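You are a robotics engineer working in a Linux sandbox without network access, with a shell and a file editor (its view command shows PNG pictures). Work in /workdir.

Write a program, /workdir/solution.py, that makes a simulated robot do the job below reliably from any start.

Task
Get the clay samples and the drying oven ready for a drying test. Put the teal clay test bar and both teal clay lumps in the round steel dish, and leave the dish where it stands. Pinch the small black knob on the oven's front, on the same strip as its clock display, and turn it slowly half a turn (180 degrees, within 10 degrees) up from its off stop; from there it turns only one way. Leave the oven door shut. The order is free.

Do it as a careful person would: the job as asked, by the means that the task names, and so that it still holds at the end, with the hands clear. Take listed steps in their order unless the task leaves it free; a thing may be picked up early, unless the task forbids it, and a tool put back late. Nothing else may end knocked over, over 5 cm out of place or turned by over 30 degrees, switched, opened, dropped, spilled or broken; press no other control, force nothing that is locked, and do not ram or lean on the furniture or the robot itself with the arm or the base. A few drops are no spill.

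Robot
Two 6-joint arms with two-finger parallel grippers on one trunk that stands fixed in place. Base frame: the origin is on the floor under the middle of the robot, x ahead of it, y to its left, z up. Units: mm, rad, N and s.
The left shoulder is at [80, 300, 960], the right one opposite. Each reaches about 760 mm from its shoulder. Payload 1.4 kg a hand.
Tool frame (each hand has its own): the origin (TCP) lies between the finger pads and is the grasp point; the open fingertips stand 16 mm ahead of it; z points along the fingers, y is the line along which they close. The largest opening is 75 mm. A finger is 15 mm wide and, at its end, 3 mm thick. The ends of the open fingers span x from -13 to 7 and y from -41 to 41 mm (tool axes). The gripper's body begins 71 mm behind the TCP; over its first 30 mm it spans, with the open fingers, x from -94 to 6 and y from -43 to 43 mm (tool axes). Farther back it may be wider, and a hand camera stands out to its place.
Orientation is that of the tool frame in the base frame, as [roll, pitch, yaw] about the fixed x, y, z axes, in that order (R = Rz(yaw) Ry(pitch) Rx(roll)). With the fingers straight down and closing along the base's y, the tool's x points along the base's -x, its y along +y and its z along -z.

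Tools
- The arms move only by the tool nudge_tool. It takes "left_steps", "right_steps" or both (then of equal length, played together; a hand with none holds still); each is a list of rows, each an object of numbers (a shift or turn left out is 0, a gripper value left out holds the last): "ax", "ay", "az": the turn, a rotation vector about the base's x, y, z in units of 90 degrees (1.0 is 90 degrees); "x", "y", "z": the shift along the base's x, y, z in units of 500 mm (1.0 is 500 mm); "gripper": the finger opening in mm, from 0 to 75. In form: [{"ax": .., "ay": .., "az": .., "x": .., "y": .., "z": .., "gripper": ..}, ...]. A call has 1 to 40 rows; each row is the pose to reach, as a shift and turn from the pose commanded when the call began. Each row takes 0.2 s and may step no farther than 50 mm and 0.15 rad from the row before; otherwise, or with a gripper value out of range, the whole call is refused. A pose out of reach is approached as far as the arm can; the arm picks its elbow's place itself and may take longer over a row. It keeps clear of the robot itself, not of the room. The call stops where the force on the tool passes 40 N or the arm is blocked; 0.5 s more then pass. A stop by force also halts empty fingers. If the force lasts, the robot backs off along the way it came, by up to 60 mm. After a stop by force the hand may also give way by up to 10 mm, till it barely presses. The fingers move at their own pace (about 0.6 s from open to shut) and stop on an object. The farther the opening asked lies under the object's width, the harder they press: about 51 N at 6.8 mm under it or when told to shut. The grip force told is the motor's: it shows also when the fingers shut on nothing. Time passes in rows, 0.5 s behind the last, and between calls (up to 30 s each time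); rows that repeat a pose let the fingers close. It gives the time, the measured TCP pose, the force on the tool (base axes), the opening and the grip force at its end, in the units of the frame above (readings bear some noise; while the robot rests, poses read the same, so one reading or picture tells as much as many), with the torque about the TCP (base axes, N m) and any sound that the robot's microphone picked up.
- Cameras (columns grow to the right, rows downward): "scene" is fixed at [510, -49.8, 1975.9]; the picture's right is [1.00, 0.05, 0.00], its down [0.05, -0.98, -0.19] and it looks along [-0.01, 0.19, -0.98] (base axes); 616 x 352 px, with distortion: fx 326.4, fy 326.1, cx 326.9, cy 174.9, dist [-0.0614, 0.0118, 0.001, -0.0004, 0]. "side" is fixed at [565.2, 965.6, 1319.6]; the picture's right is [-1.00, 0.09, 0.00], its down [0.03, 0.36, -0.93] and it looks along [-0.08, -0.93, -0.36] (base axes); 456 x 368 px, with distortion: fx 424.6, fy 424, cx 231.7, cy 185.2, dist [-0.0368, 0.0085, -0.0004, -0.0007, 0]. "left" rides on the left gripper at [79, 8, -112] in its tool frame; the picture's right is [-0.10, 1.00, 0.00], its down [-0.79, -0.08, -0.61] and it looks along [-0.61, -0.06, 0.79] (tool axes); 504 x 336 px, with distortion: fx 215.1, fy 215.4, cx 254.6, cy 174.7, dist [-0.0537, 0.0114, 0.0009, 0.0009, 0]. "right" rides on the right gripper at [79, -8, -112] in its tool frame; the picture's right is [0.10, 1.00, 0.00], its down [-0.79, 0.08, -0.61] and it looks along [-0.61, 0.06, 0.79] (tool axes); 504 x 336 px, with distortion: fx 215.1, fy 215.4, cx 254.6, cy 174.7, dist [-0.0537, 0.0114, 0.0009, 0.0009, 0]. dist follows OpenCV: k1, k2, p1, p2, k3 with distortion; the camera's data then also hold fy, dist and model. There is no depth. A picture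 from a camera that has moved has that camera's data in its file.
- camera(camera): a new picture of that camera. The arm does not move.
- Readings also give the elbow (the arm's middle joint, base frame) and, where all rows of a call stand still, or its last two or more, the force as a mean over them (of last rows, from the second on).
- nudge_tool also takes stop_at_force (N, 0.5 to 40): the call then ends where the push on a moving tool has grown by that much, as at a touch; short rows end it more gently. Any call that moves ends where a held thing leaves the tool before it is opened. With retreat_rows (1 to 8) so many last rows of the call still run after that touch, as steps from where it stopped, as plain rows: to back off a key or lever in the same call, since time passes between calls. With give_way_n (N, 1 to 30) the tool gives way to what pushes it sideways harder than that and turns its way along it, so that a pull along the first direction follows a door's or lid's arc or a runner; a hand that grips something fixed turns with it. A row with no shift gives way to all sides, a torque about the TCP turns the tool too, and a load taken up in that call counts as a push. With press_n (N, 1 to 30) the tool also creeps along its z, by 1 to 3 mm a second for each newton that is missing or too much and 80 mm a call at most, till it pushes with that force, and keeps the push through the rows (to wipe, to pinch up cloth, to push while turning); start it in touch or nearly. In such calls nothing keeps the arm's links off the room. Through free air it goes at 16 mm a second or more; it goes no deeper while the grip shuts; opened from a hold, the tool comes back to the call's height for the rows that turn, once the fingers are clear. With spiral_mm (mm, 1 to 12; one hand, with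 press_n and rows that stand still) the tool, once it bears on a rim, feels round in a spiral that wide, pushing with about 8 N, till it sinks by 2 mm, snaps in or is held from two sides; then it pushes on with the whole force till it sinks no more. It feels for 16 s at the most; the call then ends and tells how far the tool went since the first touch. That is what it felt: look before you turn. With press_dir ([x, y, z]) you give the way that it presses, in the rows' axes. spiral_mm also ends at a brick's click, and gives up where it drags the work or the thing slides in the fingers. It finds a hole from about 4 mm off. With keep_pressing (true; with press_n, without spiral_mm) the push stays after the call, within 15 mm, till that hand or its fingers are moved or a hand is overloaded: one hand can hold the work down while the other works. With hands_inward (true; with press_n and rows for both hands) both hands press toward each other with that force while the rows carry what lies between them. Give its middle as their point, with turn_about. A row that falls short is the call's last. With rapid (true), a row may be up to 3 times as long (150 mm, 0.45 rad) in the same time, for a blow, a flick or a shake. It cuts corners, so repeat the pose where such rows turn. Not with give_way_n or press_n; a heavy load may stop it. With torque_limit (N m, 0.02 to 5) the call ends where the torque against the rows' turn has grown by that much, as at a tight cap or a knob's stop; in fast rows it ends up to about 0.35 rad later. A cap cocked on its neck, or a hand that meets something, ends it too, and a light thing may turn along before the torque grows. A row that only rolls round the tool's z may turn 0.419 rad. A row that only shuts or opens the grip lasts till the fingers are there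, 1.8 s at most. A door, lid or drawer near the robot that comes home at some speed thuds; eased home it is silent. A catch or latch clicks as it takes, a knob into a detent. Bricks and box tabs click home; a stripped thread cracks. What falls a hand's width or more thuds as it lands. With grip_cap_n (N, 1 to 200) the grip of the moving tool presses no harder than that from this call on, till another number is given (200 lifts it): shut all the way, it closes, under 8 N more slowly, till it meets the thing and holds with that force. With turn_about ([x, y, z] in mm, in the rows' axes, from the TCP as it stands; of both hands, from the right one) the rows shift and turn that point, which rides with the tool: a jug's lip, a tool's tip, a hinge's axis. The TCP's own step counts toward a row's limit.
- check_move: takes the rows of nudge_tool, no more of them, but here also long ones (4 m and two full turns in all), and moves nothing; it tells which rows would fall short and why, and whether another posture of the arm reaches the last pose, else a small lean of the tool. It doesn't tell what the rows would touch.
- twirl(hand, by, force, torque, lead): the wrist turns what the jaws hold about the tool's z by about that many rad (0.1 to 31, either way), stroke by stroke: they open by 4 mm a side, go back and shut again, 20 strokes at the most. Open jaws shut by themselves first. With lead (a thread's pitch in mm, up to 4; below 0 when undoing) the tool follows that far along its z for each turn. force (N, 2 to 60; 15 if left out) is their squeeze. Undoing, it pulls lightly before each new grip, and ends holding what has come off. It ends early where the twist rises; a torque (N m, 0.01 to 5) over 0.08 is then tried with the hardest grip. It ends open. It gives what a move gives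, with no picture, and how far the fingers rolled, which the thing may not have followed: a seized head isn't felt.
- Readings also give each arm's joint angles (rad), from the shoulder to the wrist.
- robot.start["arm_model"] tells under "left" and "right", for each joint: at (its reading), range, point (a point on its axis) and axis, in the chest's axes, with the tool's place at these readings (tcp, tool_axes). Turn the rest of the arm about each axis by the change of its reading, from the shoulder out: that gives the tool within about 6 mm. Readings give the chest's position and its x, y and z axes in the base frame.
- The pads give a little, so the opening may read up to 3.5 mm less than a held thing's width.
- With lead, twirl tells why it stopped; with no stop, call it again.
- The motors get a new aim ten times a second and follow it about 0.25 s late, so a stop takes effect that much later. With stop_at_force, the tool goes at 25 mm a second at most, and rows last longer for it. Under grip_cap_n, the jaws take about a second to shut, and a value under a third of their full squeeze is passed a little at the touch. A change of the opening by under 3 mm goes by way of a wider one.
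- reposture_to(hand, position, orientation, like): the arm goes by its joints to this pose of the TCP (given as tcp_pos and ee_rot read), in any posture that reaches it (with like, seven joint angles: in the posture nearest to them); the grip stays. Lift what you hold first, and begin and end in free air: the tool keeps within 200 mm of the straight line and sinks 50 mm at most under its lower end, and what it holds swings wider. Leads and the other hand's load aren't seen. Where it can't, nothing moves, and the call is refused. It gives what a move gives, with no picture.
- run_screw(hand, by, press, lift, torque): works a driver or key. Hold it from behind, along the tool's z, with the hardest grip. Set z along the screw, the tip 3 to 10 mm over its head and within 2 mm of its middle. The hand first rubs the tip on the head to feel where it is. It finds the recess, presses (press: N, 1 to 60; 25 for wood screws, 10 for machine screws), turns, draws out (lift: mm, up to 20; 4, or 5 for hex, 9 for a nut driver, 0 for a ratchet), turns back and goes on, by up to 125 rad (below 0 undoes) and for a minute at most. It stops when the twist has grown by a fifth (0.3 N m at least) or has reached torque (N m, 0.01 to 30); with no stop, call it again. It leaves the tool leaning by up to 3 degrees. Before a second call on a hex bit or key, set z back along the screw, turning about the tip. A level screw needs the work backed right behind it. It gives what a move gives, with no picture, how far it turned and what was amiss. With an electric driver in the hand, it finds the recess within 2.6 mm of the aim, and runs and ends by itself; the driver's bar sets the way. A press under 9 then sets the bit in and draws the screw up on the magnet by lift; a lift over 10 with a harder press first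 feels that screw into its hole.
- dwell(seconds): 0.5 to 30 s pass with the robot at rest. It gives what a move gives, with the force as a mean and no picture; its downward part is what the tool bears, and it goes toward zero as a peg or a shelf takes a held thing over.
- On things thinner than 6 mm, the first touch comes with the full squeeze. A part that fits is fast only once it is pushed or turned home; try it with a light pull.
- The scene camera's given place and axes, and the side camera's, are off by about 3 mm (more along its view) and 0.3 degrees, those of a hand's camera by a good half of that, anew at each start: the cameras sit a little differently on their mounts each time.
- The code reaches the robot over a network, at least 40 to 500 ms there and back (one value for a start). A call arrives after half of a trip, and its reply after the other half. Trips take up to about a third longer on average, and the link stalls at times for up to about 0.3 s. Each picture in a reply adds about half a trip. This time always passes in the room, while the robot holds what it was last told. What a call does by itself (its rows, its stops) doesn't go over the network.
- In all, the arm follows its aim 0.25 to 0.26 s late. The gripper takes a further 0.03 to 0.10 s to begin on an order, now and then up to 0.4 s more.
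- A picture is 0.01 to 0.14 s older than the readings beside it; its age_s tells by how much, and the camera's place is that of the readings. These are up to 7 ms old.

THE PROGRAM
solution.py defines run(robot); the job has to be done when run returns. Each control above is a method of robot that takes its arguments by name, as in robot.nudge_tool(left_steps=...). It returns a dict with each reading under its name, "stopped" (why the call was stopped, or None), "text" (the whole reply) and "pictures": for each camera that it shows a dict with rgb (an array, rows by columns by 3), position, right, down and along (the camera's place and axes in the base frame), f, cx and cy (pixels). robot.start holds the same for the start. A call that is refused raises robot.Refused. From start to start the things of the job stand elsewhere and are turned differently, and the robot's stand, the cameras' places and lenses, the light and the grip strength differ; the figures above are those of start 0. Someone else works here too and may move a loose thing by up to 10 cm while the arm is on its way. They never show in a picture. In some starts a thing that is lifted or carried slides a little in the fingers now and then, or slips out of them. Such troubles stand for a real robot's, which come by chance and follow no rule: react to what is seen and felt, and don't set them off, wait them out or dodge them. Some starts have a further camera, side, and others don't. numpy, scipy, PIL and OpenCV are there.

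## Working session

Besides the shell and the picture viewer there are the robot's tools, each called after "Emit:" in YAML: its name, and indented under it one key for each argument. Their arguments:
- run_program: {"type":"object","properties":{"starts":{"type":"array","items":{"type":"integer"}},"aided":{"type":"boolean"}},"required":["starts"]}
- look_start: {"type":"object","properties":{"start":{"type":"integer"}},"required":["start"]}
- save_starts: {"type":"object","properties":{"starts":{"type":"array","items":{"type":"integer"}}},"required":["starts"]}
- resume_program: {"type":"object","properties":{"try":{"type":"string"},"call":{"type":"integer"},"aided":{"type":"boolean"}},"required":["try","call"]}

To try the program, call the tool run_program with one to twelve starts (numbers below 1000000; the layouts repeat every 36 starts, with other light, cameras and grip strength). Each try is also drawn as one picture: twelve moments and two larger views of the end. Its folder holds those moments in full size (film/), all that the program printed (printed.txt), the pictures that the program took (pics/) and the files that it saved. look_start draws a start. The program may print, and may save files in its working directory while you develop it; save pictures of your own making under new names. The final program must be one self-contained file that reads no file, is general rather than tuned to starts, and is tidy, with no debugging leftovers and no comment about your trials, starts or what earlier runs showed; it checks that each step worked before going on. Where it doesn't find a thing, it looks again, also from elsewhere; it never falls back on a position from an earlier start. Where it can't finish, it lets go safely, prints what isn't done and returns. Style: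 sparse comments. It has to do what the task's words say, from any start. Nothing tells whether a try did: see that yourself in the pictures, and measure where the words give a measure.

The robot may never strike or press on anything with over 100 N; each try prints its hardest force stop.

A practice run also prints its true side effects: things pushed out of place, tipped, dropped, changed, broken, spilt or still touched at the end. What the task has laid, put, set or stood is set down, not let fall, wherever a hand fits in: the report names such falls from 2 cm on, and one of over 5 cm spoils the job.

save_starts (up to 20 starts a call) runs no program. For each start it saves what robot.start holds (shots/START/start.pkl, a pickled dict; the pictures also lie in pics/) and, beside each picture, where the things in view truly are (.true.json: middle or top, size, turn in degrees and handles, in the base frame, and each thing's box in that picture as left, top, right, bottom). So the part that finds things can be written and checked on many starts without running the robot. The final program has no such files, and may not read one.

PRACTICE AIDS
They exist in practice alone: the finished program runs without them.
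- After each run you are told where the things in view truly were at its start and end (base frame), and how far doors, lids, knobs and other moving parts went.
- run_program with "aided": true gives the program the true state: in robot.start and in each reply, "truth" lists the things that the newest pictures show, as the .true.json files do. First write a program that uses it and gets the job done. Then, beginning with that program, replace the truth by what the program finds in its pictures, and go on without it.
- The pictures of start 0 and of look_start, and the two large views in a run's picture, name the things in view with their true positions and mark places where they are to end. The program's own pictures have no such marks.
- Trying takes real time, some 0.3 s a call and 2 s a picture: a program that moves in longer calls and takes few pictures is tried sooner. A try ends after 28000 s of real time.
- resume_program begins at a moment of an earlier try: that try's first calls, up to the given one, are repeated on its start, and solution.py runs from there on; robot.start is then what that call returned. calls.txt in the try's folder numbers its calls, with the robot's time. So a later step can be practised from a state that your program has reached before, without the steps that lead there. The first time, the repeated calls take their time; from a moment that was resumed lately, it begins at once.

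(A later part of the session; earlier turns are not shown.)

```bash
cd /workdir && cat src/5_job.py
```

```text
class Job:
    def __init__(self, robot):
        self.robot, self.belief = robot, Belief()
        self.arms = {hand: Arm(robot, self.belief, hand) for hand in HANDS}
        self.rng = np.random.default_rng(1)
        self.setbacks = self.rakes = 0
        self.doubted = []

    def persist(self, step, rounds):
        """Repeats a step until it says that its work is done, or keeps failing."""
        self.setbacks = 0
        for _ in range(rounds):
            try:
                if step():
                    return True
                self.setbacks = 0
            except (Trouble, ValueError, self.robot.Refused) as trouble:
                print(f"Setback: {trouble}.")
                self.setbacks += 1
                if self.setbacks > 7:
                    break
        return False

    # Looking

    @property
    def clay(self):
        return {name: self.belief[name] for name in CLAY if name in self.belief.known}

    @property
    def contents(self):
        return {name: place for name, place in self.clay.items() if lies_in(name, place, self.belief["dish"])}

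    def room(self, brush=0.0):
        return Room(self.belief["oven"], {name: self.belief[name] for name in self.belief.known - {"oven"}}, brush)

    def view(self, camera):
        picture = self.robot.camera(camera=camera)["pictures"][camera]
        joints, widths, loads = ({hand: getattr(arm, key) for hand, arm in self.arms.items()} for key in ("joints", "width", "load"))
        return View(camera, picture, joints, widths, loads)

    def look(self, camera, needed="oven"):
        """Refines the belief with a picture. If the needed thing or the dish is not where it
        should be, that calls for a new survey, unless one has already found it in that place again."""
        view = self.view(camera)
        share = {"dish": 1.0, needed: 0.0, **self.belief.observe(view)}
        for name in (needed, "dish"):
            place = self.belief[name][:2]
            if share[name] < (0.5 if name == needed else 0.3) and all(np.linalg.norm(place - p) > 12 for p in self.doubted):
                self.doubted.append(place)
                raise Trouble(f"the {name} is not seen where it was")
        return view

    def look_out(self, arm, target):
        """A picture of a point on the bench from the hand's camera, if the arm gets there."""
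        q = lookout(self.room(), arm.hand, target)
        if q is None:
            return None
        self.travel(arm, q, OPEN)
        view = self.view(arm.hand)
        return view if self.belief.observe(view) else None

    def find_workplace(self):
        for camera in ("scene", "scene") + HANDS:
            view = self.view(camera)
            score, place = find_oven(self.belief, view)[0]
            self.belief.put("oven", place, 8)
            if self.belief.observe(view) and score > 45:
                return True
            for arm in self.arms.values():
                arm.follow(np.linspace(arm.q, arm.q * (1, 0, 0, 0, 0, 0) + FOLDED, 12), 200)
        raise Trouble("the oven was not found")

    def calibrate(self, arm):
        """Learns the arm's joint errors from views of the oven's front."""
        targets = out_of([(-70, y, 0) for y in (0, 160, 300, 420)], self.belief["oven"])
        good = 0
        for target in sorted(targets, key=lambda t: np.linalg.norm(t[:2] - ARM_BASE[arm.hand][:2])):
            good += self.look_out(arm, target) is not None
            if good == 2:
                break
        if not good:
            raise Trouble(f"the {arm.hand} hand's camera does not make out the oven")
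        arm.calibrated = True

    def verify(self, view, places, spread, least):
        """Takes up those of the places at which a picture shows enough of the thing's outline."""
        for name, place in places.items():
            self.belief.put(name, place, spread)
        share = self.belief.observe(view)
        for name in places:
            self.belief.put(name, self.belief[name], 4)
            if share.get(name, 0.5) < least:
                self.belief.known.discard(name)

    def take_stock(self, view, contents):
        """Adds what a picture shows to what is known; contents says how the dish was last filled."""
        if "dish" not in self.belief.known:
            score, dish = find_dish(self.belief, view)
            if score < 0.38:
                return
            self.belief.put("dish", dish)
            self.verify(view, {name: place + dish for name, place in contents.items()}, 6, 0.55)
        self.verify(view, find_clay(self.belief, view), 8, 0.35)
        self.belief.put("dish", self.belief["dish"], 4)
        self.recall(contents)

    def recall(self, contents):
        """Pieces in the dish may hide one another; those known to have been there still are."""
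        for kind in KINDS:
            seen = [place[:2] for name, place in self.contents.items() if name in kind]
            earlier = [place + self.belief["dish"] for name, place in contents.items() if name in kind]
            earlier.sort(key=lambda place: min([np.linalg.norm(place[:2] - other) for other in seen], default=0))
            for name, place in zip([name for name in kind if name not in self.clay], earlier[len(seen):]):
                self.belief.put(name, place)

    def survey(self):
        """Finds the dish and the clay anew: from above, and with the hands if something is missing."""
        self.park()
        contents = {name: place - self.belief["dish"] for name, place in self.contents.items()}
        self.belief.known = {"oven"}
        self.take_stock(self.view("scene"), contents)
        targets = [(-110, y, 0) for y in (80, 240, 400, 560, -70, 720)] + [(60, 480, 0)]
        for target in out_of(targets, self.belief["oven"]):
            if len(self.clay) == len(CLAY):
                break
            arm = min(self.arms.values(), key=lambda a: np.linalg.norm(target[:2] - ARM_BASE[a.hand][:2]))
            view = self.look_out(self.use(arm.hand), target + self.setbacks * self.rng.normal(0, 12, 3))
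            if view is not None:
                self.take_stock(view, contents)

    # Moving

    def travel(self, arm, q, opening):
        path = route(self.room(), arm.hand, arm.q, q, opening, self.rng)
        if path is None:
            raise Trouble(f"the {arm.hand} arm has no free way")
        arm.follow(path, 200, opening)

    def park(self, hands=HANDS):
        for hand in hands:
            arm, rest = self.arms[hand], rest_joints(hand, self.belief["oven"])
            if abs(arm.q - rest).max() > 0.15:
                self.travel(arm, rest, arm.width)

    def use(self, hand):
        self.park(set(HANDS) - {hand})
        if not self.arms[hand].calibrated:
            self.calibrate(self.arms[hand])
        return self.arms[hand]

    def top(self, arm):
        """The nearby pose in which the fingers or their load are higher than the dish's rim."""
        (p, R), front = arm.pose, arm.front
        over_dish = np.linalg.norm(front[:, :2] - self.belief["dish"][:2], axis=1).min() < DISH_R
        part = max(1 - (front[:, 2].min() - BENCH_Z) / RISE, 0)
        return p + part * (RISE * Z if over_dish else way_out(R)), R

    def carry(self, arm, goal):
        room = self.room()
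        path = carry_route(room, arm.hand, self.top(arm), goal, arm.width, arm.load, self.rng)
        if path is None:
            raise Trouble(f"the {arm.hand} arm has no free way with its load")
        arm.follow(np.vstack([arm.q, skim(room, arm.hand, path, arm.width, arm.load)]), 130)

    # The clay

    def slots(self, name):
        waiting = [other for other in CLAY if other != name and other not in self.contents]
        return dish_slots(name, self.belief["dish"], self.contents, waiting)

    def target(self, plan, width, load):
        """The place for a held piece, the tool's pose there, and the way up to carrying height."""
        spot = plan.spot
        if spot is None:
            slots = self.slots(plan.name)
            slack = drop_slack(self.room().without(plan.name), plan.hand, plan.name, plan.hold, slots, width)
            value = merit(slack) - 0.3 * abs(wrap(slots[0][:, 2] - plan.heading))
            spot = slots[0][np.argmax(value + 0.3 * self.setbacks * self.rng.normal(size=len(value)))]
        p, R = pinch_pose(plan.name, plan.hold, spot, spot[2])
        p[2] += max(BENCH_Z + spot[3] - (p + load @ R.T)[:, 2].min(), 0)
        return spot, p, R, way_out(R, spot[3])

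    def grasp(self, plan):
        place = self.belief[plan.name]
        heading = plan.heading + (wrap(place[2] - plan.heading, np.pi) if plan.name == "bar" else 0)
        p, R = pinch_pose(plan.name, plan.hold, place, heading)
        return p, R, way_out(R, place[3])

    def outline(self, name, p, R):
        """A piece in the tool's frame, once the fingers have centred it."""
        points = (out_of(SHAPES[name], self.belief[name]) - p) @ R
        return points - points.mean(0) * Y

    def feasible(self, plan):
        room, width = self.room().without(plan.name), grip_width(plan.name)
        p, R, way = self.grasp(plan)
        load = self.outline(plan.name, p, R)
        _, end, end_R, end_way = self.target(plan, width, load)
        return carry_route(room, plan.hand, (p + way, R), (end + end_way, end_R), width, load, self.rng) is not None

    def transfers(self, name, brush):
        return plan_transfers(self.room(brush).without(name), name, self.belief[name], self.slots(name))

    def next_move(self, loose):
        """The bar before the lumps; with room to spare, else brushing past things, else by raking.
        After setbacks the choice is varied."""
        def ranked(plans, variety):
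            return sorted(plans, key=lambda plan: variety * self.rng.normal() - plan.merit)

        groups = [[name for name in loose if name in kind] for kind in KINDS]
        for names in groups if self.setbacks < 4 else groups[::-1]:
            for brush in (0, 8):
                plans = ranked([plan for name in names for plan in self.transfers(name, brush)], self.setbacks)
                for plan in filter(self.feasible, plans[:8]):
                    return plan
            rakes = [plan for name in names for plan in plan_rakes(self.room().without(name), name, self.belief[name])]
            if rakes:
                return ranked(rakes, self.rakes + self.setbacks)[0]
        raise Trouble(f"the {loose[0]} cannot be reached")

    def pick(self, arm, plan):
        name, bar = plan.name, plan.name == "bar"
        p, R, way = self.grasp(plan)
        self.travel(arm, inverse(arm.hand, p + way, R), plan.hold.opening)
        for _ in range(3):
            self.belief.loosen([name], 5)
            self.look(arm.hand, name)
            before, (p, R, way) = p, self.grasp(plan)
            arm.settle(p + way, R, 3, 2)
            if np.linalg.norm(p - before) < 6:
                break
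        arm.line(p + 0.55 * way, R, 60)
        if arm.approach(p, R, 2.0) > 10:
            raise Trouble(f"the fingers do not get round the {name}")
        if not bar:
            arm.press(p - 5 * Z, R)
        arm.grip(0, 200 if bar else 28)
        width, (p, R) = arm.width, arm.pose
        if width < 18:
            raise Trouble(f"the fingers missed the {name}")
        arm.load, arm.weight = self.outline(name, p, R), 1.0 if bar else 0.35
        self.belief.known.discard(name)
        arm.line(p + SKIM * Z, R, 50)
        if arm.width < width - 4:
            raise Trouble(f"the {name} slides in the fingers")

    def set_down(self, arm, plan):
        """Sets the held piece down in its new place, or else takes it back to above its old one."""
        origin = self.top(arm)
        try:
            self.look("scene")
            for _ in range(3):
                spot, p, R, way = self.target(plan, arm.width + 2, arm.load)
                self.carry(arm, (p + way, R))
                if plan.spot is None:
                    before = self.belief["dish"]
                    self.belief.loosen(["dish", *self.contents], 10)
                    self.look(arm.hand, "dish")
                    shift = self.belief["dish"] - before
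                    if np.linalg.norm(shift) > 8:
                        continue
                    spot, p = spot + shift, p + shift[:3]
                    arm.settle(p + way, R, 2.5)
                arm.approach(p, R, 2.5)
                if arm.pose[0][2] < p[2] + 14 + 6 * self.setbacks:
                    arm.load = None
                    self.belief.put(plan.name, spot)
                    return
            raise Trouble(f"the {plan.name} cannot be set down")
        except Trouble:
            if arm.load is not None:
                self.carry(arm, origin)
            raise

    def let_go(self, arm):
        """Lowers what the hand still holds until it rests, then opens and rises."""
        if arm.load is not None:
            p, R = arm.pose
            with suppress(Trouble):
                arm.approach(p + (BENCH_Z - arm.front[:, 2].min()) * Z, R, 3)
        arm.load, arm.weight = None, 0.0
        arm.grip(arm.width + 10)
        arm.line(*self.top(arm), 70)

    def rake(self, arm, plan):
        self.travel(arm, inverse(arm.hand, plan.p + 30 * Z + 0.3 * plan.pull, plan.R), 0)
        before = self.belief[plan.name]
        self.belief.loosen([plan.name], 5)
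        self.look(arm.hand, plan.name)
        p = plan.p + (self.belief[plan.name] - before)[:3] * (1, 1, 0)
        self.rakes += 1
        arm.settle(p + 16 * Z, plan.R, 3)
        arm.approach(p, plan.R, 2)
        arm.line(p - 25 * Z, plan.R, 35)
        arm.line(p + plan.pull - 25 * Z, plan.R, 35)

    def move_clay(self):
        """Takes stock and makes one move; True once all the clay is seen in the dish."""
        self.survey()
        loose = [name for name in self.clay if name not in self.contents]
        if len(self.contents) == len(CLAY):
            return True
        if not loose:
            self.setbacks += 2
            raise Trouble("the dish or some of the clay was not found")
        plan = self.next_move(loose)
        arm = self.use(plan.hand)
        try:
            if isinstance(plan, Rake):
                self.rake(arm, plan)
            else:
                self.pick(arm, plan)
                self.set_down(arm, plan)
        finally:
            self.let_go(arm)
        return False

    # The knob

    def spin(self, arm):
        closing = rot(Z, -self.belief["oven"][2]) @ arm.pose[1][:, 1]
        return np.arctan2(closing[2], closing[1])

    def read_knob(self, arm):
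        """The knob's angle as seen, if that can be so after what the hand has turned."""
        angle = knob_angle(self.belief, self.look(arm.hand))
        if angle is not None and abs(angle - self.belief.knob_angle) < rad(75):
            self.belief.knob_angle = angle
        return self.belief.knob_angle

    def stroke(self, arm, pose, first, size):
        """Pinches the knob with the hand spun to a first angle, turns it, lets go and draws back."""
        arm.follow(inverse(arm.hand, *pose(np.linspace(self.spin(arm), first, 12), 35)), 150)
        arm.settle(*pose(first, 35), 3, 1)
        self.look(arm.hand)
        arm.settle(*pose(first, 26), 2.5)
        try:
            if arm.approach(*pose(first, 0), 2.5) < 6:
                arm.grip(0)
                if abs(arm.width - 2 * KNOB_R) < 6:
                    before = self.spin(arm)
                    try:
                        arm.follow(inverse(arm.hand, *pose(before + np.linspace(0, size, 14), 0)), 75)
                    finally:
                        self.belief.knob_angle += self.spin(arm) - before
        finally:
            arm.grip(KNOB_OPENING)
            arm.line(*pose(self.spin(arm), 35), 60)

    def turn_knob(self):
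        if self.setbacks:
            self.survey()
        plan = plan_strokes(self.belief["oven"], self.room().things)
        arm = self.use(plan.hand)

        def pose(spin, back):
            return knob_pose(self.belief["oven"], plan.tilt, spin, plan.back + back)

        self.travel(arm, inverse(arm.hand, *pose(plan.spin, 35)), KNOB_OPENING)
        for attempt in range(9):
            rest = np.pi - self.read_knob(arm)
            if abs(rest) < rad(4 if attempt < 7 else 6):
                return True
            size = rest / np.ceil(abs(rest) / plan.size)
            self.stroke(arm, pose, plan.spin + (plan.size - size) / 2, size)
        raise Trouble("the knob does not come to half a turn")


def run(robot):
    job = Job(robot)
    if not job.persist(job.find_workplace, 2):
        print("Not done: the clay is not in the dish and the knob is not turned, as the oven was not found.")
        return
    job.persist(job.move_clay, 24)
    if not job.persist(job.turn_knob, 5):
        print(f"Not done: the knob stands at about {np.degrees(job.belief.knob_angle):.0f} degrees instead of 180.")
    if not job.persist(job.move_clay, 10):
        print("Not done: not seen in the dish are the", ", the ".join(n for n in CLAY if n not in job.contents) + ".")
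    job.persist(lambda: job.park() is None, 3)
```

```bash
cd /workdir && cat src/3_planning.py
```

```text
FURNITURE = (STRIP, DOOR, HANDLE, SCALE, KNOB)
RISE, SKIM, REACH, KNOB_OPENING = 57.0, 14.0, 660.0, 52.0
HEADINGS = rad(np.arange(-180, 180, 15))
Hold = namedtuple("Hold", "tilt lean shift opening")
Transfer = namedtuple("Transfer", "merit name hand hold heading spot")
Rake = namedtuple("Rake", "merit name hand p R pull")
Strokes = namedtuple("Strokes", "merit hand tilt back spin size")


class Room:
    """Clearances to the fixtures and to loose things, which may be brushed by some millimetres."""

    def __init__(self, oven, things=(), brush=0.0, furniture=FURNITURE, surface=BENCH):
        self.oven, self.things, self.brush, self.surface = oven, dict(things), brush, surface
        self.furniture = [box for box in furniture + (BENCH,) if box != surface]

    def without(self, name):
        return Room(self.oven, [thing for thing in self.things.items() if thing[0] != name], self.brush)

    def distance(self, P):
        local = into(P, self.oven)
        near = [box_distance(local, box) for box in self.furniture] + [local[..., 1] - WALL_Y]
        near += [box_distance(P, box) for box in (TRUNK, MAST)]
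        return np.minimum.reduce(near + [thing_distance(P, *thing) + self.brush for thing in self.things.items()])

    def inland(self, P):
        """How far points are from the bench's open edges."""
        local = into(P, self.oven)
        return np.minimum(local[..., 0] - BENCH_FRONT, local[..., 1] - BENCH_END)

    def slack(self, hand, q, width, tips_may_touch=True):
        """Spare millimetres round an arm; a joint near its limit counts as a tight place."""
        room = np.array(150 * joint_room(q))
        ok = room > -3
        if ok.any():
            P, radii, doubt = arm_spheres(hand, q[ok], width)
            surface = box_distance(into(P, self.oven), self.surface) + 10 * tips_may_touch * (doubt < 2.6)
            room[ok] = np.minimum(room[ok], (np.minimum(self.distance(P), surface) - radii - doubt).min(-1))
        return np.where(ok, room, -150.0)


def best_curve(paths, slack, margin, cost):
    """Of curves (curve, step, joint) the cheapest that keeps the margin, as far as its ends do."""
    s = np.linspace(0, 1, paths.shape[1])
    first, last = np.maximum(slack[0, [0, -1]], -15) - 2
    slack[:, 0] = 99
    lack = np.maximum(np.minimum(margin, np.minimum(first + 40 * s, last + 40 * (1 - s))) - slack, 0).max(1)
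    k = np.argmin(lack + cost)
    return paths[k], lack[k]


def route(room, hand, start, goal, width, rng):
    """A smooth way through free air in joint space, or None."""
    s = np.linspace(0, 1, 25)[:, None]
    for count, size in ((1, 0), (120, 0.3), (300, 0.7)):
        bends = rng.normal(size=(count, 2, 1, 6)) * size * rng.random((count, 1, 1, 1)) * (0.6, 1, 1, 1, 1, 0.7)
        paths = start + s * (goal - start) + 3 * s * (1 - s) * ((1 - s) * bends[:, 0] + s * bends[:, 1])
        cost = 3 * np.sqrt(np.square(bends).sum((1, 2, 3)))
        path, lack = best_curve(paths, room.slack(hand, paths, width, False), 22, cost)
        if lack < 2:
            break
    return path if lack < 14 else None


def carry_slack(room, hand, p, R, width, load):
    carried = room.distance(p[..., None, :] + load @ np.swapaxes(R, -1, -2)).min(-1)
    return np.minimum.reduce([room.slack(hand, inverse(hand, p, R), width), carried, 0.3 * room.inland(p)])


def carry_route(room, hand, start, goal, width, load, rng):
    """A level way for a hand with a load, well within the bench's edges, or None."""
    (p0, R0), (p1, R1) = start, goal
    turn = turn_between(R0, R1)
    s = np.linspace(0, 1, 25)
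    bump = 4 * s * (1 - s)
    for count, size in ((1, 0), (300, 1)):
        bends = rng.normal(size=(count, 5)) * size * rng.random((count, 1))
        round_about = (rng.random((count, 1)) < 0.3 * size) * -np.copysign(2 * np.pi, turn[2])
        p = p0 + s[:, None] * (p1 - p0) + bump[:, None] * np.c_[70 * bends[:, :2], 10 * abs(bends[:, 2])][:, None]
        R = rot(Z, s * round_about + bump * 0.5 * bends[:, 3:4]) @ Rotation.from_rotvec(s[:, None] * turn).as_matrix()
        R = R @ R0 @ rot(Y, bump * 0.15 * bends[:, 4:])
        slack = carry_slack(room, hand, p, R, width, load)
        path, lack = best_curve(inverse(hand, p, R), slack, 10, np.linalg.norm(bends, axis=1))
        if lack < 2:
            break
    return path if lack < 8 and np.isfinite(path).all() else None


def skim(room, hand, path, width, load):
    """Lowers a load's way to just over the bench where there is room: what slips there cannot roll far."""
    p, R = forward(hand, np.linspace(path[:-1], path[1:], 3, axis=1).reshape(-1, 6))
    way, depths = way_out(R), np.linspace(0, 1 - SKIM / RISE, 8)[:, None]
    slack = carry_slack(room, hand, p - depths[..., None] * way, R, width, load)
    outside = np.linalg.norm(p[:, :2] - room.things["dish"][:2], axis=1) > DISH_R
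    depth = (depths * np.cumprod(slack >= np.minimum(slack[0], 11), 0) * outside).max(0)
    along = np.cumsum(0.5 + np.linalg.norm(np.diff(p, axis=0, prepend=p[:1]), axis=1))
    depth = (depth + abs(along[:, None] - along) / 45).min(1)
    return inverse(hand, p - depth[:, None] * way, R, nearest=True)


def grip_width(name):
    return 30.0 if name == "bar" else 42.0


def pinch_pose(name, hold, place, heading):
    """Tool poses that pinch a piece at a place, with the fingertips just off what it lies on."""
    tips = np.r_[finger_points(hold.opening, 1), finger_points(hold.opening, -1)] - PINCH
    height = max(14.0 * (name == "bar"), 2 - (tips @ tool(0, hold.tilt, hold.lean)[2]).min())
    x, y, yaw, rise, pitch = np.moveaxis(np.asarray(place, float), -1, 0)
    z = BENCH_Z + rise + height - hold.shift * np.cos(heading - yaw) * np.tan(pitch)
    centre = np.stack(np.broadcast_arrays(x, y, z), -1) + hold.shift * apply(rot(Z, heading), X)
    R = tool(heading, hold.tilt, hold.lean)
    return centre - R @ PINCH, R


def way_out(R, rise=0.0):
    """From a pinch to carrying height: straight up in the dish, else back along the fingers too."""
    return (RISE - min(rise, DISH_FLOOR)) * Z - (0 if rise else 0.8 * RISE) * R[..., 2] * (1, 1, 0)


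def pinch_slack(room, hand, name, hold, place, heading, width):
    p, R = pinch_pose(name, hold, place, heading)
    way = way_out(R, place[..., 3].max())
    slack = 150 * joint_room(inverse(hand, p + way, R))
    for part in (0, 0.4, 1):
        ok = slack > -14
        slack[ok] = np.minimum(slack[ok], room.slack(hand, inverse(hand, (p + part * way)[ok], R[ok]), width))
    return slack


def holds(name):
    """Ways to hold a piece, with what speaks against each."""
    bar = name == "bar"
    leans, shifts = ((0, -10, 10, -19, 19), (0, -15, 15, -28, 28, -37, 37)) if bar else ((0, -9, 9), (-2,))
    for tilt, lean, shift, narrow in itertools.product((-15, 0, 10, 20, 30, 38, 45, 51, 55), leans, shifts, (0, 1)):
        cost = abs(tilt - 20) / 20 + (lean / (9 if bar else 3.5)) ** 2 + (shift / 17) ** 2 + 2.5 * narrow
        yield Hold(rad(tilt), rad(lean), shift, (56.0 if bar else 70.0) - 12 * narrow), cost


def merit(slack):
    return np.minimum(slack, 7) + 0.15 * np.minimum(slack, 20)


def places(xy, yaw, rise=0.0):
    return np.c_[xy, yaw, np.full(len(xy), rise), np.zeros(len(xy))]


def dish_slots(name, dish, contents, waiting):
    """Places in the dish, with their clearance, that leave room for the waiting pieces."""
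    x, y = grid(*[np.arange(-44, 45, 4.0)] * 2)
    level = BENCH_Z + DISH_FLOOR + 12
    spots = np.c_[x, y, np.full_like(x, level)][np.hypot(x, y) < 46] + (dish[0], dish[1], 0)
    yaw, along, aside = grid(HEADINGS[:12], (-7, 0, 7), (-21, -14, -7, 0, 7, 14, 21))
    bars = places(dish[:2] + apply(rot(Z, yaw), np.c_[along, aside, 0 * yaw])[:, :2], yaw, DISH_FLOOR)
    bar_room = DISH_FLOOR_R + 1 - np.hypot(50 + abs(along), 15 + abs(aside))
    reach = np.min([np.linalg.norm(spots[:, :2] - ARM_BASE[hand][:2], axis=1) for hand in HANDS], 0)
    lump_room = np.minimum(DISH_FLOOR_R + 2 - LUMP_R - np.linalg.norm(spots[:, :2] - dish[:2], axis=1), REACH - reach)
    for other, place in contents.items():
        lump_room = np.minimum(lump_room, thing_distance(spots, other, place) - LUMP_R)
        bar_room = np.minimum(bar_room, [thing_distance(np.r_[place[:2], level], "bar", bar) - LUMP_R for bar in bars])
    apart = np.linalg.norm(spots[:, None] - spots, axis=2) - 2 * LUMP_R
    beside = np.array([thing_distance(spots, "bar", bar) - LUMP_R for bar in bars])

    def with_another(room):
        return np.minimum(room, np.minimum(apart, room).max(1))

    if name == "bar":
        for k, room in enumerate(np.minimum(beside, lump_room) if waiting else ()):
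            bar_room[k] = min(bar_room[k], (with_another(room) if len(waiting) > 1 else room).max())
        keep = np.argsort(-bar_room)[:100]
        return np.r_[bars[keep], bars[keep] + (0, 0, np.pi, 0, 0)], np.tile(bar_room[keep], 2)
    if "bar" in waiting:
        lump_room = np.minimum(lump_room, np.minimum(beside, bar_room[:, None]).max(0))
    if set(waiting) - {"bar"}:
        lump_room = with_another(lump_room)
    k, heading = grid(np.argsort(-lump_room)[:40], HEADINGS)
    return places(spots[k, :2], heading, DISH_FLOOR), lump_room[k]


def drop_slack(room, hand, name, hold, slots, width):
    """A light touch inside the dish does no harm, so the fingers are allowed a little more."""
    spots, clearance = slots
    inside = pinch_slack(room, hand, name, hold, spots, spots[:, 2], width + 8)
    return np.minimum(inside + 2, clearance + 4 + room.brush)


def relay_spots(room, name):
    """Free places in the middle of the bench."""
    x, y, heading = grid((-172, -145, -115, -85), np.arange(-60, 620, 40.0), HEADINGS)
    spots = places(out_of(np.c_[x, y, 0 * x], room.oven)[:, :2], heading)
    shape = corners((-50, 0, 50), (-15, 15), [0]) if name == "bar" else ring(LUMP_R, 0, 8)
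    P = np.c_[spots[:, :2], np.full(len(x), BENCH_Z + 15)][:, None] + shape @ np.swapaxes(rot(Z, heading), 1, 2)
    outside = np.linalg.norm(spots[:, :2] - room.things["dish"][:2], axis=1) > DISH_R
    return spots[outside & (room.distance(P).min(1) > 28) & (room.inland(P).min(1) > 22)]


def plan_transfers(room, name, place, slots):
    """Ways to bring a piece into the dish, or to a spot from which that can be done; the best first."""
    headings = place[2] + np.array([0, np.pi]) if name == "bar" else HEADINGS
    width = grip_width(name)
    picks, plans = [], []
    for hand, (hold, cost) in itertools.product(HANDS, holds(name)):
        slack = pinch_slack(room, hand, name, hold, place, headings, hold.opening)
        value = merit(slack) - 0.5 * abs(wrap(headings - np.arctan2(*(place[:2] - ARM_BASE[hand][:2])[::-1])))
        if slack.max() > -2:
            picks.append((value.max() - cost, hand, hold, headings[np.argmax(value)]))
    picks.sort(key=lambda pick: -pick[0])
    for hand in HANDS:
        for value, _, hold, heading in [pick for pick in picks if pick[1] == hand][:25]:
            slack = drop_slack(room, hand, name, hold, slots, width).max()
            if slack > -10:
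                plans.append(Transfer(value + merit(slack), name, hand, hold, heading, None))
    spots = relay_spots(room, name)
    if picks and len(spots) and max([plan.merit for plan in plans], default=-99) < picks[0][0] + 4:
        onward = np.full(len(spots), -99.0)
        for hand, (hold, cost) in itertools.product(HANDS, holds(name)):
            if cost < 1.6 and abs(hold.shift) < 5 and not hold.lean:
                drop = drop_slack(room, hand, name, hold, slots, width).max()
                if drop > -10:
                    pick = pinch_slack(room, hand, name, hold, spots, spots[:, 2], hold.opening)
                    onward = np.maximum(onward, merit(pick - 4) + merit(drop) - cost)
        same = np.linalg.norm(spots[:, None, :2] - spots[:, :2], axis=2) < 1
        if name == "bar":
            same &= abs(wrap(spots[:, None, 2] - spots[:, 2], np.pi)) < 0.01
        onward = np.where(same, onward, -99).max(1)
        onward -= 0.03 * np.maximum(90 - room.inland(np.c_[spots[:, :2], spots[:, 3]]), 0)
        for value, hand, hold, heading in picks[:6]:
            put = pinch_slack(room, hand, name, hold, spots, spots[:, 2], width + 14)
            total = merit(put) + onward - 0.3 * abs(wrap(spots[:, 2] - heading))
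            k = np.argmax(np.where(put > 0, total, -999))
            if put[k] > 0 and onward[k] > -15:
                plans.append(Transfer(value + total[k] - 25, name, hand, hold, heading, spots[k]))
    return sorted(plans, key=lambda plan: -plan.merit)


def plan_rakes(room, name, place):
    """For a piece that no hand can pinch: shut fingertips reach over it and draw it onto the open bench."""
    half = np.array([50.0, 15.0] if name == "bar" else [14.0, 14.0])
    options = []
    for hand, along, way, over in itertools.product(HANDS, (-35, 0, 35) if name == "bar" else (0,), HEADINGS[::2], (5, -6)):
        back = rot(Z, way) @ X
        start = out_of((along, 0, BENCH_Z + (25 if name == "bar" else 19)), place)
        local = -back @ frame(place)[0]
        edge = ((half * np.sign(local[:2] + 1e-9) - (along, 0)) / (local[:2] + 1e-9)).min()
        tip = start - (edge + over) * back - 3 * (over > 0) * Z
        pull = 65 * back
        swept = out_of(SHAPES[name], place) + np.linspace(0.4, 1, 3)[:, None, None] * pull
        gain = np.linalg.norm(start - ARM_BASE[hand]) - np.linalg.norm(start + pull - ARM_BASE[hand])
        free = min(room.distance(swept).min(), room.inland(swept).min() - 25)
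        if free < 0 or edge > 30:
            continue
        heading, tilt, roll = grid(way + np.pi + rad([-40, -20, 0, 20, 40]), rad(np.arange(25, 71, 5)), rad(np.arange(-90, 91, 30)))
        R = tool(heading, tilt) @ rot(Z, roll)
        tips = apply(R[:, None], finger_points(0, 1)[:2])
        p = tip - tips[np.arange(len(R)), tips[..., 2].argmin(1)]
        slack = np.minimum.reduce([room.slack(hand, inverse(hand, p + d, R), 0) for d in (0, pull, 30 * Z + 0.3 * pull)])
        value = merit(slack) - 3 * tilt - 2 * abs(heading - way - np.pi) + over / 4 + gain / 15 + min(free, 30) / 6
        k = np.argmax(value)
        if slack[k] > -2:
            options.append(Rake(value[k], name, hand, p[k], R[k], pull))
    return options


def rest_joints(hand, oven):
    """A folded arm, turned away from the bench as far as that is needed."""
    side = 1 if hand == "left" else -1
    q = FOLDED + np.outer(side * rad([0, 20, 40, 60, 90, 120, 135]), np.eye(6)[0])
    gap = BENCH_FRONT - into(forward(hand, q)[0], oven)[:, 0]
    return q[np.argmax(np.minimum(gap, 90) + np.minimum(Room(oven).slack(hand, q, OPEN), 40) - 5 * abs(q[:, 0]))]


def lookout(room, hand, target):
    """Joints at which the hand's camera sees a point of the bench with the oven behind it, or None."""
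    turn, tilt, back, up = grid(rad(np.arange(-75, 76, 15)), rad([25, 35, 45]), (70, 110, 160), (110, 140))
    heading = room.oven[2] + turn
    p = np.r_[target[:2], BENCH_Z] - back[:, None] * apply(rot(Z, heading), X) + up[:, None] * Z
    q = inverse(hand, p, tool(heading, tilt))
    slack = room.slack(hand, q, OPEN, False)
    k = np.argmax(np.minimum(slack, 45) - 12 * abs(turn) - 20 * abs(tilt - rad(35)) - abs(back - 110) / 15)
    return q[k] if slack[k] > 28 else None


def knob_pose(oven, tilt, spin, back):
    """Tool poses that pinch the knob's round body, spun about its axis and drawn back along it."""
    R = rot(Z, oven[2]) @ rot(X, spin) @ tool(0, tilt)
    return out_of((-11 - back, 0, KNOB_Z), oven) - R @ (0, 0, 12), R


def plan_strokes(oven, things):
    """The way of turning the knob that has the most room, in few strokes."""
    room = Room(oven, things, 0, FURNITURE[:-1], STRIP)
    tilts, spins = rad(np.arange(50, 91, 2.5)), rad(np.arange(-120, 121, 5))
    tilt, spin = np.meshgrid(tilts, spins, indexing="ij")
    options = []
    for hand, back in itertools.product(HANDS, (0, 2)):
        ways = [inverse(hand, *knob_pose(oven, tilt, spin, back + d)) for d in (0, 15, 35)]
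        slack = room.slack(hand, np.array(ways), KNOB_OPENING).min(0)
        for size in (65, 50, 40):
            worst = np.lib.stride_tricks.sliding_window_view(slack, size // 5 + 1, axis=1).min(2)
            value = merit(worst) - abs(spins[:worst.shape[1]] + rad(size) / 2) - 2 * abs(tilts[:, None] - rad(62))
            i, j = np.unravel_index(np.argmax(value), value.shape)
            options.append(Strokes(value[i, j] + size / 8 - back / 2, hand, tilts[i], back, spins[j], rad(size)))
    return max(options)
```

```bash
cd /workdir && cat dev/hook.py dev/t_j.py dev/summ.py dev/sub.py; ls runs | tail -14
```

```text
import pickle, sys, time, traceback
np.set_printoptions(precision=1, suppress=True, linewidth=200)
class Spy:
    def __init__(s, robot):
        s.r, s.start, s.Refused, s.log, s.n, s.truth, s.clock = robot, robot.start, robot.Refused, [('start', None, robot.start)], 0, {}, 0
        s.note(robot.start)
    def note(s, rd):
        s.clock = rd.get('clock', s.clock)
        k = 0
        for t in rd.get('truth') or []:
            n = t['name']
            if n == 'clay lump': n += str(k); k += 1
            s.truth[n] = t
    def __getattr__(s, name):
        def call(**kw):
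            rd = getattr(s.r, name)(**kw); s.n += 1
            s.log.append((name, kw, {k: v for k, v in rd.items() if k != 'text'})); s.note(rd)
            if name == 'nudge_tool':
                h = 'left' if 'left_steps' in kw else 'right'
                if VERBOSE or rd['stopped']: print('      #%d t%.0f %s rows %d tcp' % (s.n, s.clock, h[0], len(kw[h + '_steps'])), np.array(rd[h + '_tcp_pos']), 'F', np.array(rd[h + '_ft_force']), 'w', rd[h + '_gripper_width'], rd[h + '_finger_force'], rd['stopped'] or '', rd.get('sounds', '') or '')
            return rd
        return call
VERBOSE = True
def short(x):
    if isinstance(x, Arm): return x.hand
    if isinstance(x, View): return 'view:' + x.name
    if isinstance(x, Transfer): return 'T(%.1f %s %s t%.0f l%.0f s%d o%d h%.0f %s)' % (x.merit, x.name, x.hand, *np.degrees(x.hold[:2]), *x.hold[2:], np.degrees(x.heading), x.spot)
    if isinstance(x, Rake): return 'Rake(%.1f %s %s %s z%s pull%s)' % (x.merit, x.name, x.hand, x.p, x.R[:, 2] * 10, x.pull)
    if isinstance(x, dict): return '{' + ' '.join('%s:%s' % (str(k)[:4], short(v)) for k, v in sorted(x.items())) + '}'
    if isinstance(x, (float, np.floating)): return '%.2f' % x
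    if isinstance(x, (list, tuple)): return '[' + ' '.join(map(short, x)) + ']'
    if isinstance(x, np.ndarray) and x.ndim > 1: return 'arr'
    if isinstance(x, Belief): return ''
    return str(x)
def trace(owner, name, before=True, after=None):
    f = owner[name] if isinstance(owner, dict) else getattr(owner, name)
    def g(*a, **k):
        args = ' '.join(short(x) for x in (a if isinstance(owner, dict) else a[1:]))
        if before: print('#%d t%.0f %s(%s)' % (SPY.n, SPY.clock, name, args))
        r = f(*a, **k)
        if not before or r is not None or after: print('   #%d %s(%s) -> %s %s' % (SPY.n, name, args, short(r), after(*a) if after else ''))
        return r
    if isinstance(owner, dict): owner[name] = g
    else: setattr(owner, name, g)
def truths(*a):
    return 'TRUE ' + ' '.join('%s%s' % (n.split()[-1], t['centre'] + [t.get('yaw'), t.get('tilt')] if 'dial' not in n else t.get('now')) for n, t in SPY.truth.items() if n[:4] in ('clay', 'stee'))
def stock(job, *a):
    return short({n: job.belief[n] * (1, 1, 57.3, 1, 57.3) for n in job.belief.known}) + ' in ' + short(list(job.contents)) + '\n      ' + truths()
for n in ('calibrate', 'turn_knob', 'let_go', 'look_out', 'rake'): trace(Job, n)
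for n in ('survey', 'pick', 'set_down'): trace(Job, n, True, stock)
trace(Job, 'read_knob', False, lambda j, *a: 'deg %.1f true %s' % (np.degrees(j.belief.knob_angle), [t.get('now') for n, t in SPY.truth.items() if 'dial' in n]))
_recall = Job.recall
def recall(j, c):
    k = set(j.clay); _recall(j, c)
    if set(j.clay) != k: print('   RECALLED', set(j.clay) - k)
Job.recall = recall
trace(Belief, 'observe', False, lambda b, v: ('off %s tcp %s' % (np.degrees(b.offset(v.name)), forward(v.name, v.joints[v.name] + b.offset(v.name))[0] - forward(v.name, v.joints[v.name])[0])) if v.name in HANDS else '')
trace(Arm, 'approach', False, lambda a, p, *r: 'err %s sag %s' % (a.pose[0] - p, np.degrees(a.sag)))
OBS = []
def keep_observe(f):
    def g(b, v, *a, **k):
        fr, callers = sys._getframe(1), []
        while fr: callers.append(fr.f_code.co_name); fr = fr.f_back
        n = max(i for i, l in enumerate(SPY.log) if l[0] == 'camera' and l[1]['camera'] == v.name)
        e = dict(n=n, name=v.name, x=b.x.copy(), P=b.P.copy(), slot=b.slot, known=set(b.known), knob=b.knob_angle, joints=v.joints, widths=v.widths, loads=v.loads, truth=dict(SPY.truth), callers=callers)
        e['res'] = f(b, v, *a, **k); e['x1'], e['P1'] = b.x.copy(), b.P.copy(); OBS.append(e)
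        return e['res']
    return g
Belief.observe = keep_observe(Belief.observe)
def keep_send(f):
    def g(arm, *a, **k):
        try: return f(arm, *a, **k)
        finally:
            if arm.load is not None and arm.width > 15 and SPY.truth:
                p, R = arm.pose
                t = min((t for n, t in SPY.truth.items() if 'clay' in n), key=lambda t: np.linalg.norm(np.array(t['centre']) - p))
                d = np.array(t['centre']) - p; h = np.arctan2(R[1, 2], R[0, 2])
                print('         held', t['name'][5:], (d @ rot(Z, h)), 'tilt', t.get('tilt'), 'z', t['centre'][2])
    return g
Arm.send = keep_send(Arm.send)
for n in ('find_dish', 'find_clay', 'plan_strokes'): trace(globals(), n, False)
real_run = run
def run(robot):
    global SPY
    out = sys.stdout
    if not globals().get('REPLAY'): sys.stdout = open('trace.txt', 'w')
    SPY = Spy(robot); t = time.process_time()
    try:
        real_run(SPY)
    except Exception:
        traceback.print_exc(file=sys.stdout); print(traceback.format_exc()[-300:], file=out)
    finally:
        print('END calls %d clock %.0f cpu %.0f' % (SPY.n, SPY.clock, time.process_time() - t)); sys.stdout.flush(); sys.stdout = out
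        if not globals().get('REPLAY'): pickle.dump(SPY.log, open('log.pkl', 'wb')); pickle.dump(OBS, open('obs.pkl', 'wb'))
from common import *
L=pickle.load(open(f'/workdir/runs/{sys.argv[1]}/log.pkl','rb'))
for i in range(int(sys.argv[2]),int(sys.argv[3])):
    n,kw,rd=L[i]
    if n!='nudge_tool': continue
    h='left' if 'left_steps' in kw else 'right'; r=kw[h+'_steps'][-1]
    print(i,np.degrees(rd_joints(h,rd)).round(1),'j2',rd[h+'_joint angles'][2],'shift',np.array([r[k]*500 for k in 'xyz']).round(),'turn',np.array([r[k]*90 for k in ('ax','ay','az')]).round(1),[ (k,v) for k,v in rd.items() if k not in L[i-1][2] or k in('stopped',)][:2] if i>int(sys.argv[2]) and L[i-1][0]!='camera' else '')
print(list(rd))
import sys,os,re,pickle,numpy as np
for run in sorted(os.listdir('/workdir/runs'),key=lambda r:(r[:3],int(r[9:]))):
    if not any(run.startswith(a) for a in sys.argv[1:]): continue
    t=open(f'/workdir/runs/{run}/trace.txt').read()
    print(run,'picks',len(re.findall(r'^#\d+ t\d+ pick',t,re.M)),'rakes',len(re.findall(r'^#\d+ t\d+ rake',t,re.M)),'recall',t.count('RECALLED'),t.strip().split('\n')[-1])
    L=t.split('\n')
    for i,l in enumerate(L):
        if l.startswith(('Setback','Not done','Traceback')): print('     line',i,l[:150])
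def sub(f,a,b):
    f='/workdir/'+f; s=open(f).read(); assert s.count(a)==1,(f,a,s.count(a)); open(f,'w').write(s.replace(a,b))
def between(f,a,b,new):
    f='/workdir/'+f; s=open(f).read(); assert s.count(a)==1,(f,a,s.count(a)); i=s.index(a); j=s.index(b,i); open(f,'w').write(s[:i]+new+s[j:])
014_start30
015_start30
016_start1
016_start11
016_start13
016_start15
016_start16
016_start17
016_start18
016_start19
016_start24
016_start3
016_start30
016_start4
```

```bash
cd /workdir && sed -n 1,90p runs/016_start13/trace.txt | cut -c1-260; cd dev && python3 t_j.py 016_start13 30 48 | cut -c1-300
```

```text
   #1 observe(view:scene) -> {oven:0.98} 
#1 t0 survey()
      #2 t5 l rows 13 tcp [ 392.4  298.8 1060. ] F [-0.5  1.7 -1. ] w 75.0 0.0  
      #3 t8 r rows 14 tcp [ 393.2 -299.9 1060.8] F [1.5 2.1 2.9] w 75.0 0.2  
   #4 find_dish( view:scene) -> [0.58 [ 569.3 -155.3    0.     0.     0. ]] 
   #4 observe(view:scene) -> {dish:0.78 oven:0.99} 
   #4 find_clay( view:scene) -> {bar:[565.1 116.    0.    0.    0. ] firs:[679.  300.1   0.    0.    0. ] seco:[601.2  36.    0.    0.    0. ]} 
   #4 observe(view:scene) -> {bar:1.00 dish:0.79 firs:1.00 oven:0.98 seco:1.00} 
   #4 survey() -> None {bar:[564.3 116.1  -1.3   0.    0. ] dish:[ 571.8 -157.     0.     0.     0. ] firs:[679.2 300.    0.    0.    0. ] oven:[ 712.2 -233.1    0.     0.     0. ] seco:[601.6  35.9   0.    0.    0. ]} in []
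      TRUE bar[567.0, 109.0, 912.0, 178.0, 0] dish[574.0, -164.0, 921.0, 150.0, 0] lump0[604.0, 29.0, 909.0, -29.0, 22] lump1[683.0, 295.0, 910.0, 130.0, 26]
#4 t8 calibrate(right)
#4 t8 look_out(right [ 642.2 -233.1    0. ])
      #5 t14 r rows 10 tcp [ 531.5 -232.8 1007.5] F [-8.3 -2.6 -4.3] w 75.0 0.2  
   #6 observe(view:right) -> {dish:0.96 oven:0.99 seco:0.96} off [ 0.6 -1.4  0.7 -0.7 -1.1  2. ] tcp [-1.1  3.5  8.7]
   #6 look_out(right [ 642.2 -233.1    0. ]) -> view:right 
#6 t14 look_out(right [642.1 -73.1   0. ])
      #7 t17 r rows 7 tcp [533.1 -76.4 999.1] F [ 1.3 -0.1  0.4] w 75.0 0.1  
   #8 observe(view:right) -> {bar:0.99 dish:0.84 firs:0.74 oven:0.90 seco:1.00} off [ 0.8 -1.3  0.8 -0.9 -1.   2.2] tcp [-1.8  6.1  8.6]
   #8 look_out(right [642.1 -73.1   0. ]) -> view:right 
#8 t17 pick(right T(13.7 bar right t55 l10 s0 o56 h-1 None))
      #9 t20 r rows 8 tcp [525.3 107.8 965.2] F [ -8.  -10.9  -3.6] w 56.1 0.1  
   #10 observe(view:right) -> {bar:0.94 dish:0.84 firs:0.79 oven:0.93 seco:0.81} off [ 1.3 -1.   0.8 -0.8 -1.6  2.6] tcp [-6.7  8.4  8.6]
      #11 t21 r rows 3 tcp [532.1 104.9 971. ] F [-4.2 -3.8 -3.6] w 56.1 0.1  
      #12 t23 r rows 5 tcp [548.6 104.6 946.7] F [-3.4 -2.9 -0.2] w 56.1 0.1  
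      #13 t24 r rows 2 tcp [554.3 105.8 939.1] F [4.6 6.4 1.3] w 56.1 0.1  
      #14 t25 r rows 2 tcp [558.1 105.3 933.9] F [-3.  -2.8  0. ] w 56.1 0.0  
      #15 t26 r rows 3 tcp [563.6 105.6 921.6] F [-11.7 -11.   -1.5] w 56.1 0.2  
      #16 t27 r rows 2 tcp [569.3 107.8 918.4] F [-0.7  0.4  0.7] w 56.1 0.0  
      #17 t28 r rows 2 tcp [568.7 105.8 913.9] F [1.2 3.1 1.7] w 56.1 0.1  
   #17 approach([562.4 114.5 922.1] arr 2.00) -> 1.93 err [1.  0.2 1.6] sag [-0.  -0.1 -0.2 -0.1 -0.  -0. ]
      #18 t29 r rows 4 tcp [569.9 104.1 912.5] F [-0.3  0.3  0.9] w 29.4 57.3  
      #19 t31 r rows 4 tcp [567.  103.  918.5] F [-1.  -1.2 -1.5] w 29.4 57.3  
         held test bar [ 2.9 -2.5 -8.3] tilt 10 z 920.0
   #19 pick(right T(13.7 bar right t55 l10 s0 o56 h-1 None)) -> None {dish:[ 574.5 -157.3    0.     0.     0. ] firs:[680.6 300.8   0.    0.    0. ] oven:[ 715.  -233.4    0.1    0.     0. ] seco:[602.   32.9   0.    0.    0. ]} in []
      TRUE bar[565.0, 110.0, 920.0, 179.0, 10] dish[574.0, -164.0, 921.0, 150.0, 0] lump0[604.0, 29.0, 909.0, -29.0, 22] lump1[683.0, 295.0, 910.0, 130.0, 26]
#19 t31 set_down(right T(13.7 bar right t55 l10 s0 o56 h-1 None))
   #20 observe(view:scene) -> {dish:0.87 firs:1.00 oven:0.98} 
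      #21 t36 r rows 21 tcp [ 566.8 -152.4  969.5] F [ 5.9  2.8 -0.9] w 29.4 56.5  
         held test bar [ 1.8 -2.4 -3.4] tilt 10 z 973.0
   #22 observe(view:right) -> {dish:0.91 oven:0.91 seco:0.97} off [ 1.1 -1.5  1.4 -1.3 -1.5  2.1] tcp [-3.7  6.4  7.5]
      #23 t37 r rows 2 tcp [ 570.5 -153.2  971.7] F [-5.4 -1.  -2.4] w 29.4 56.8  
         held test bar [ 3.8 -2.1 -3.2] tilt 10 z 976.0
      #24 t38 r rows 3 tcp [ 570.4 -152.8  958.5] F [-3.6 -1.1 -0.8] w 29.4 57.4  
         held test bar [ 3.8 -2.6 -3.6] tilt 11 z 963.0
      #25 t39 r rows 2 tcp [ 569.4 -154.4  948.6] F [-0.9  0.9  0.3] w 29.4 57.5  
         held test bar [ 3.9 -2.6 -2.5] tilt 10 z 953.0
      #26 t40 r rows 3 tcp [ 568.9 -152.3  936.5] F [ 0.  -1.1  0.7] w 29.4 56.9  
         held test bar [ 3.8 -4.4 -3. ] tilt 11 z 941.0
      #27 t41 r rows 2 tcp [ 570.1 -154.   926.2] F [0.3 1.6 0.6] w 29.4 56.8  
         held test bar [ 2.8 -2.9 -3.4] tilt 11 z 930.0
      #28 t43 r rows 3 tcp [ 570.3 -152.1  927.1] F [ 7.2  2.3 -1.6] w 29.4 56.4  
         held test bar [ 3.5 -4.5 -3.5] tilt 11 z 931.0
   #28 approach([ 568.4 -146.5  935.5] arr 2.50) -> 2.04 err [-1.4  0.6 -1.1] sag [-0.1 -0.1 -0.2 -0.6 -0.   0. ]
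   #28 set_down(right T(13.7 bar right t55 l10 s0 o56 h-1 None)) -> None {bar:[ 575.5 -145.9    0.    13.     0. ] dish:[ 575.5 -159.9    0.     0.     0. ] firs:[680.6 300.4   0.    0.    0. ] oven:[ 715.3 -233.4    0.1    0.     0. ] seco:[602.   33.1   0.  
      TRUE bar[571.0, -150.0, 931.0, -180.0, 11] dish[574.0, -164.0, 921.0, 150.0, 0] lump0[604.0, 29.0, 909.0, -29.0, 22] lump1[683.0, 295.0, 910.0, 130.0, 26]
#28 t43 let_go(right)
      #29 t44 r rows 4 tcp [ 569.1 -152.7  925.7] F [-1.8 -0.8 -0.9] w 39.4 0.1  
      #30 t46 r rows 6 tcp [ 571.6 -152.5  968.9] F [ 0.3 -0.1 -3. ] w 39.4 0.1  
#30 t46 survey()
      #31 t48 r rows 11 tcp [ 397.9 -303.8 1062.3] F [3.3 1.1 2.1] w 39.4 0.0  
   #32 find_dish( view:scene) -> [0.66 [ 572.1 -154.4    0.     0.     0. ]] 
   #32 observe(view:scene) -> {bar:1.00 dish:0.84 oven:0.98} 
   #32 find_clay( view:scene) -> {firs:[680.8 300.2   0.    0.    0. ] seco:[603.5  36.    0.    0.    0. ]} 
   #32 observe(view:scene) -> {bar:1.00 dish:0.87 firs:1.00 oven:0.98 seco:1.00} 
   #32 survey() -> None {bar:[ 571.3 -142.4    0.2   13.     0. ] dish:[ 574.1 -156.9    0.     0.     0. ] firs:[681.1 300.    0.1   0.    0. ] oven:[ 715.  -233.1    0.1    0.     0. ] seco:[603.9  35.5   0.1   0.    0. ]} in [bar]
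      TRUE bar[570.0, -149.0, 926.0, -180.0, 0] dish[574.0, -164.0, 921.0, 150.0, 0] lump0[604.0, 29.0, 909.0, -29.0, 22] lump1[683.0, 295.0, 910.0, 130.0, 26]
#32 t48 pick(right T(10.3 second lump right t45 l0 s-2 o70 h30 None))
      #33 t54 r rows 16 tcp [574.7   6.9 969.6] F [-13.1  -8.2  -4.6] w 69.4 0.1  
   #34 observe(view:right) -> {dish:0.86 firs:0.82 oven:0.98 seco:1.00} off [ 1.1 -1.4  1.6 -1.5 -1.7  2.5] tcp [-3.6  7.2  7.1]
      #35 t56 r rows 3 tcp [574.1   8.8 984.9] F [2.9 2.2 0.9] w 69.4 0.1  
      #36 t57 r rows 2 tcp [573.6   6.4 982.7] F [3.2 2.  1.4] w 69.4 0.0  
      #37 t58 r rows 13 tcp [574.1   7.4 980.8] F [-4.7 -3.7 -1.9] w 69.4 0.0  
      #38 t58 r rows 4 tcp [574.7   6.5 981. ] F [-0.4 -0.3 -0.9] w 69.4 0.0  
      #39 t59 r rows 2 tcp [573.9   7.5 984.4] F [1.9 1.  0.4] w 69.4 0.0  
      #40 t60 r rows 2 tcp [575.5   8.6 996.3] F [-3.6 -2.1  0.1] w 69.4 0.0  
   #40 approach([593.9  29.3 918.3] arr 2.00) -> 89.39 err [-21.2 -13.3  85.7] sag [-0.2 -0.6  0.5 -1.3  0.2  0.2]
#40 t60 let_go(right)
      #41 t62 r rows 4 tcp [575.8   8.6 998.5] F [-0.9 -0.4  1.1] w 74.4 0.1  
      #42 t63 r rows 2 tcp [575.8   8.7 998.5] F [-2.4 -0.7  0.3] w 74.4 0.1  
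Setback: the fingers do not get round the second lump.
#42 t63 survey()
      #43 t64 r rows 27 tcp [575.2   7.5 997.4] F [-0.1  1.  -0.8] w 74.4 0.0  
      #44 t67 r rows 27 tcp [616.5 -51.6 921.1] F [-3.7  0.1  1.3] w 74.4 0.2  
   #45 find_dish( view:scene) -> [0.20 [ 548.3 -302.2    0.     0.     0. ]] 
#45 t67 look_out(right [ 603.5 -149.1  -12.3])
Setback: a move of the right arm was refused (row 5 steps farther than a row can; nothing moved).
#45 t67 survey()
Setback: a move of the right arm was refused (row 6 steps farther than a row can; nothing moved).
#45 t67 survey()
Setback: a move of the right arm was refused (row 1 steps farther than a row can; nothing moved).
30 [17.1 23.6 91.1 14.8 -7.6 16.5] j2 0.0 shift [-4. -1. 38.] turn [-0.5  1.6 -0. ] 
31 [ -0.5 -28.3 127.3  18.9   0.5  -2.6] j2 0.0 shift [-177. -152.   79.] turn [-10.3 -10.3  -0.1] [('stopped', None)]
33 [31.  51.7 39.3 47.6 -0.4 -1.1] j2 0.0 shift [180. 314. -94.] turn [-4.7 20.3 29.4] 
35 [31.1 53.4 32.8 52.  -0.  -1.2] j2 0.0 shift [-2.  1. 21.] turn [ 0.7 -0.4  0.4] 
36 [30.9 59.5 20.6 60.3 -0.  -1.1] j2 0.0 shift [ 2. -3.  0.] turn [-0.4  1.3 -0.4] [('stopped', None)]
37 [31.  59.4 21.3 59.6 -0.  -1.1] j2 0.0 shift [ 10.   6. -32.] turn [ 1.2 -2.  -0. ] [('stopped', None), ('right hand out of reach, approached as far as the arm can', "row 1 (row 1: the arm can't take that pose from this posture; short by 4.0 mm and 0.017 rad)")]
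38 [30.9 59.4 21.3 59.6 -0.  -1.1] j2 0.0 shift [-1. -1.  7.] turn [-2.4  4.5  0.1] [('stopped', None)]
39 [30.9 60.3 18.7 61.1  0.2 -1. ] j2 0.0 shift [-1.  1. -4.] turn [-0.   0.4  0.2] [('stopped', None)]
40 [30.9 60.3 16.6 61.6  0.2 -1. ] j2 0.0 shift [-0.  0.  4.] turn [ 0.1 -0.1  0.1] [('stopped', None)]
41 [30.9 60.7 15.2 62.2  0.2 -1. ] j2 0.0 shift [0. 0. 0.] turn [0. 0. 0.] [('stopped', None), ('left_mean force', [0.74, -0.04, 0.29])]
42 [30.9 60.7 15.1 62.2  0.2 -1. ] j2 0.0 shift [-9. -6. 47.] turn [ 1.8 -3.   0. ] [('stopped', None), ('right hand out of reach, approached as far as the arm can', "row 1 (row 1: the arm can't take that pose from this posture; short by 16.0 mm and 0.0 rad)")]
43 [30.9 61.4 13.9 63.2  0.2 -1.5] j2 0.0 shift [-357. -206.  515.] turn [ 15.9 -97.5  14.7] [('stopped', None)]
44 [21.  67.9 17.5 58.6  8.4 10.5] j2 0.0 shift [ 179. -108. -468.] turn [ 15.2  80.3 -34.4] [('stopped', None)]Traceback (most recent call last):
  File "/workdir/dev/t_j.py", line 4, in <module>
    n,kw,rd=L[i]
            ~^^^
IndexError: list index out of range
```

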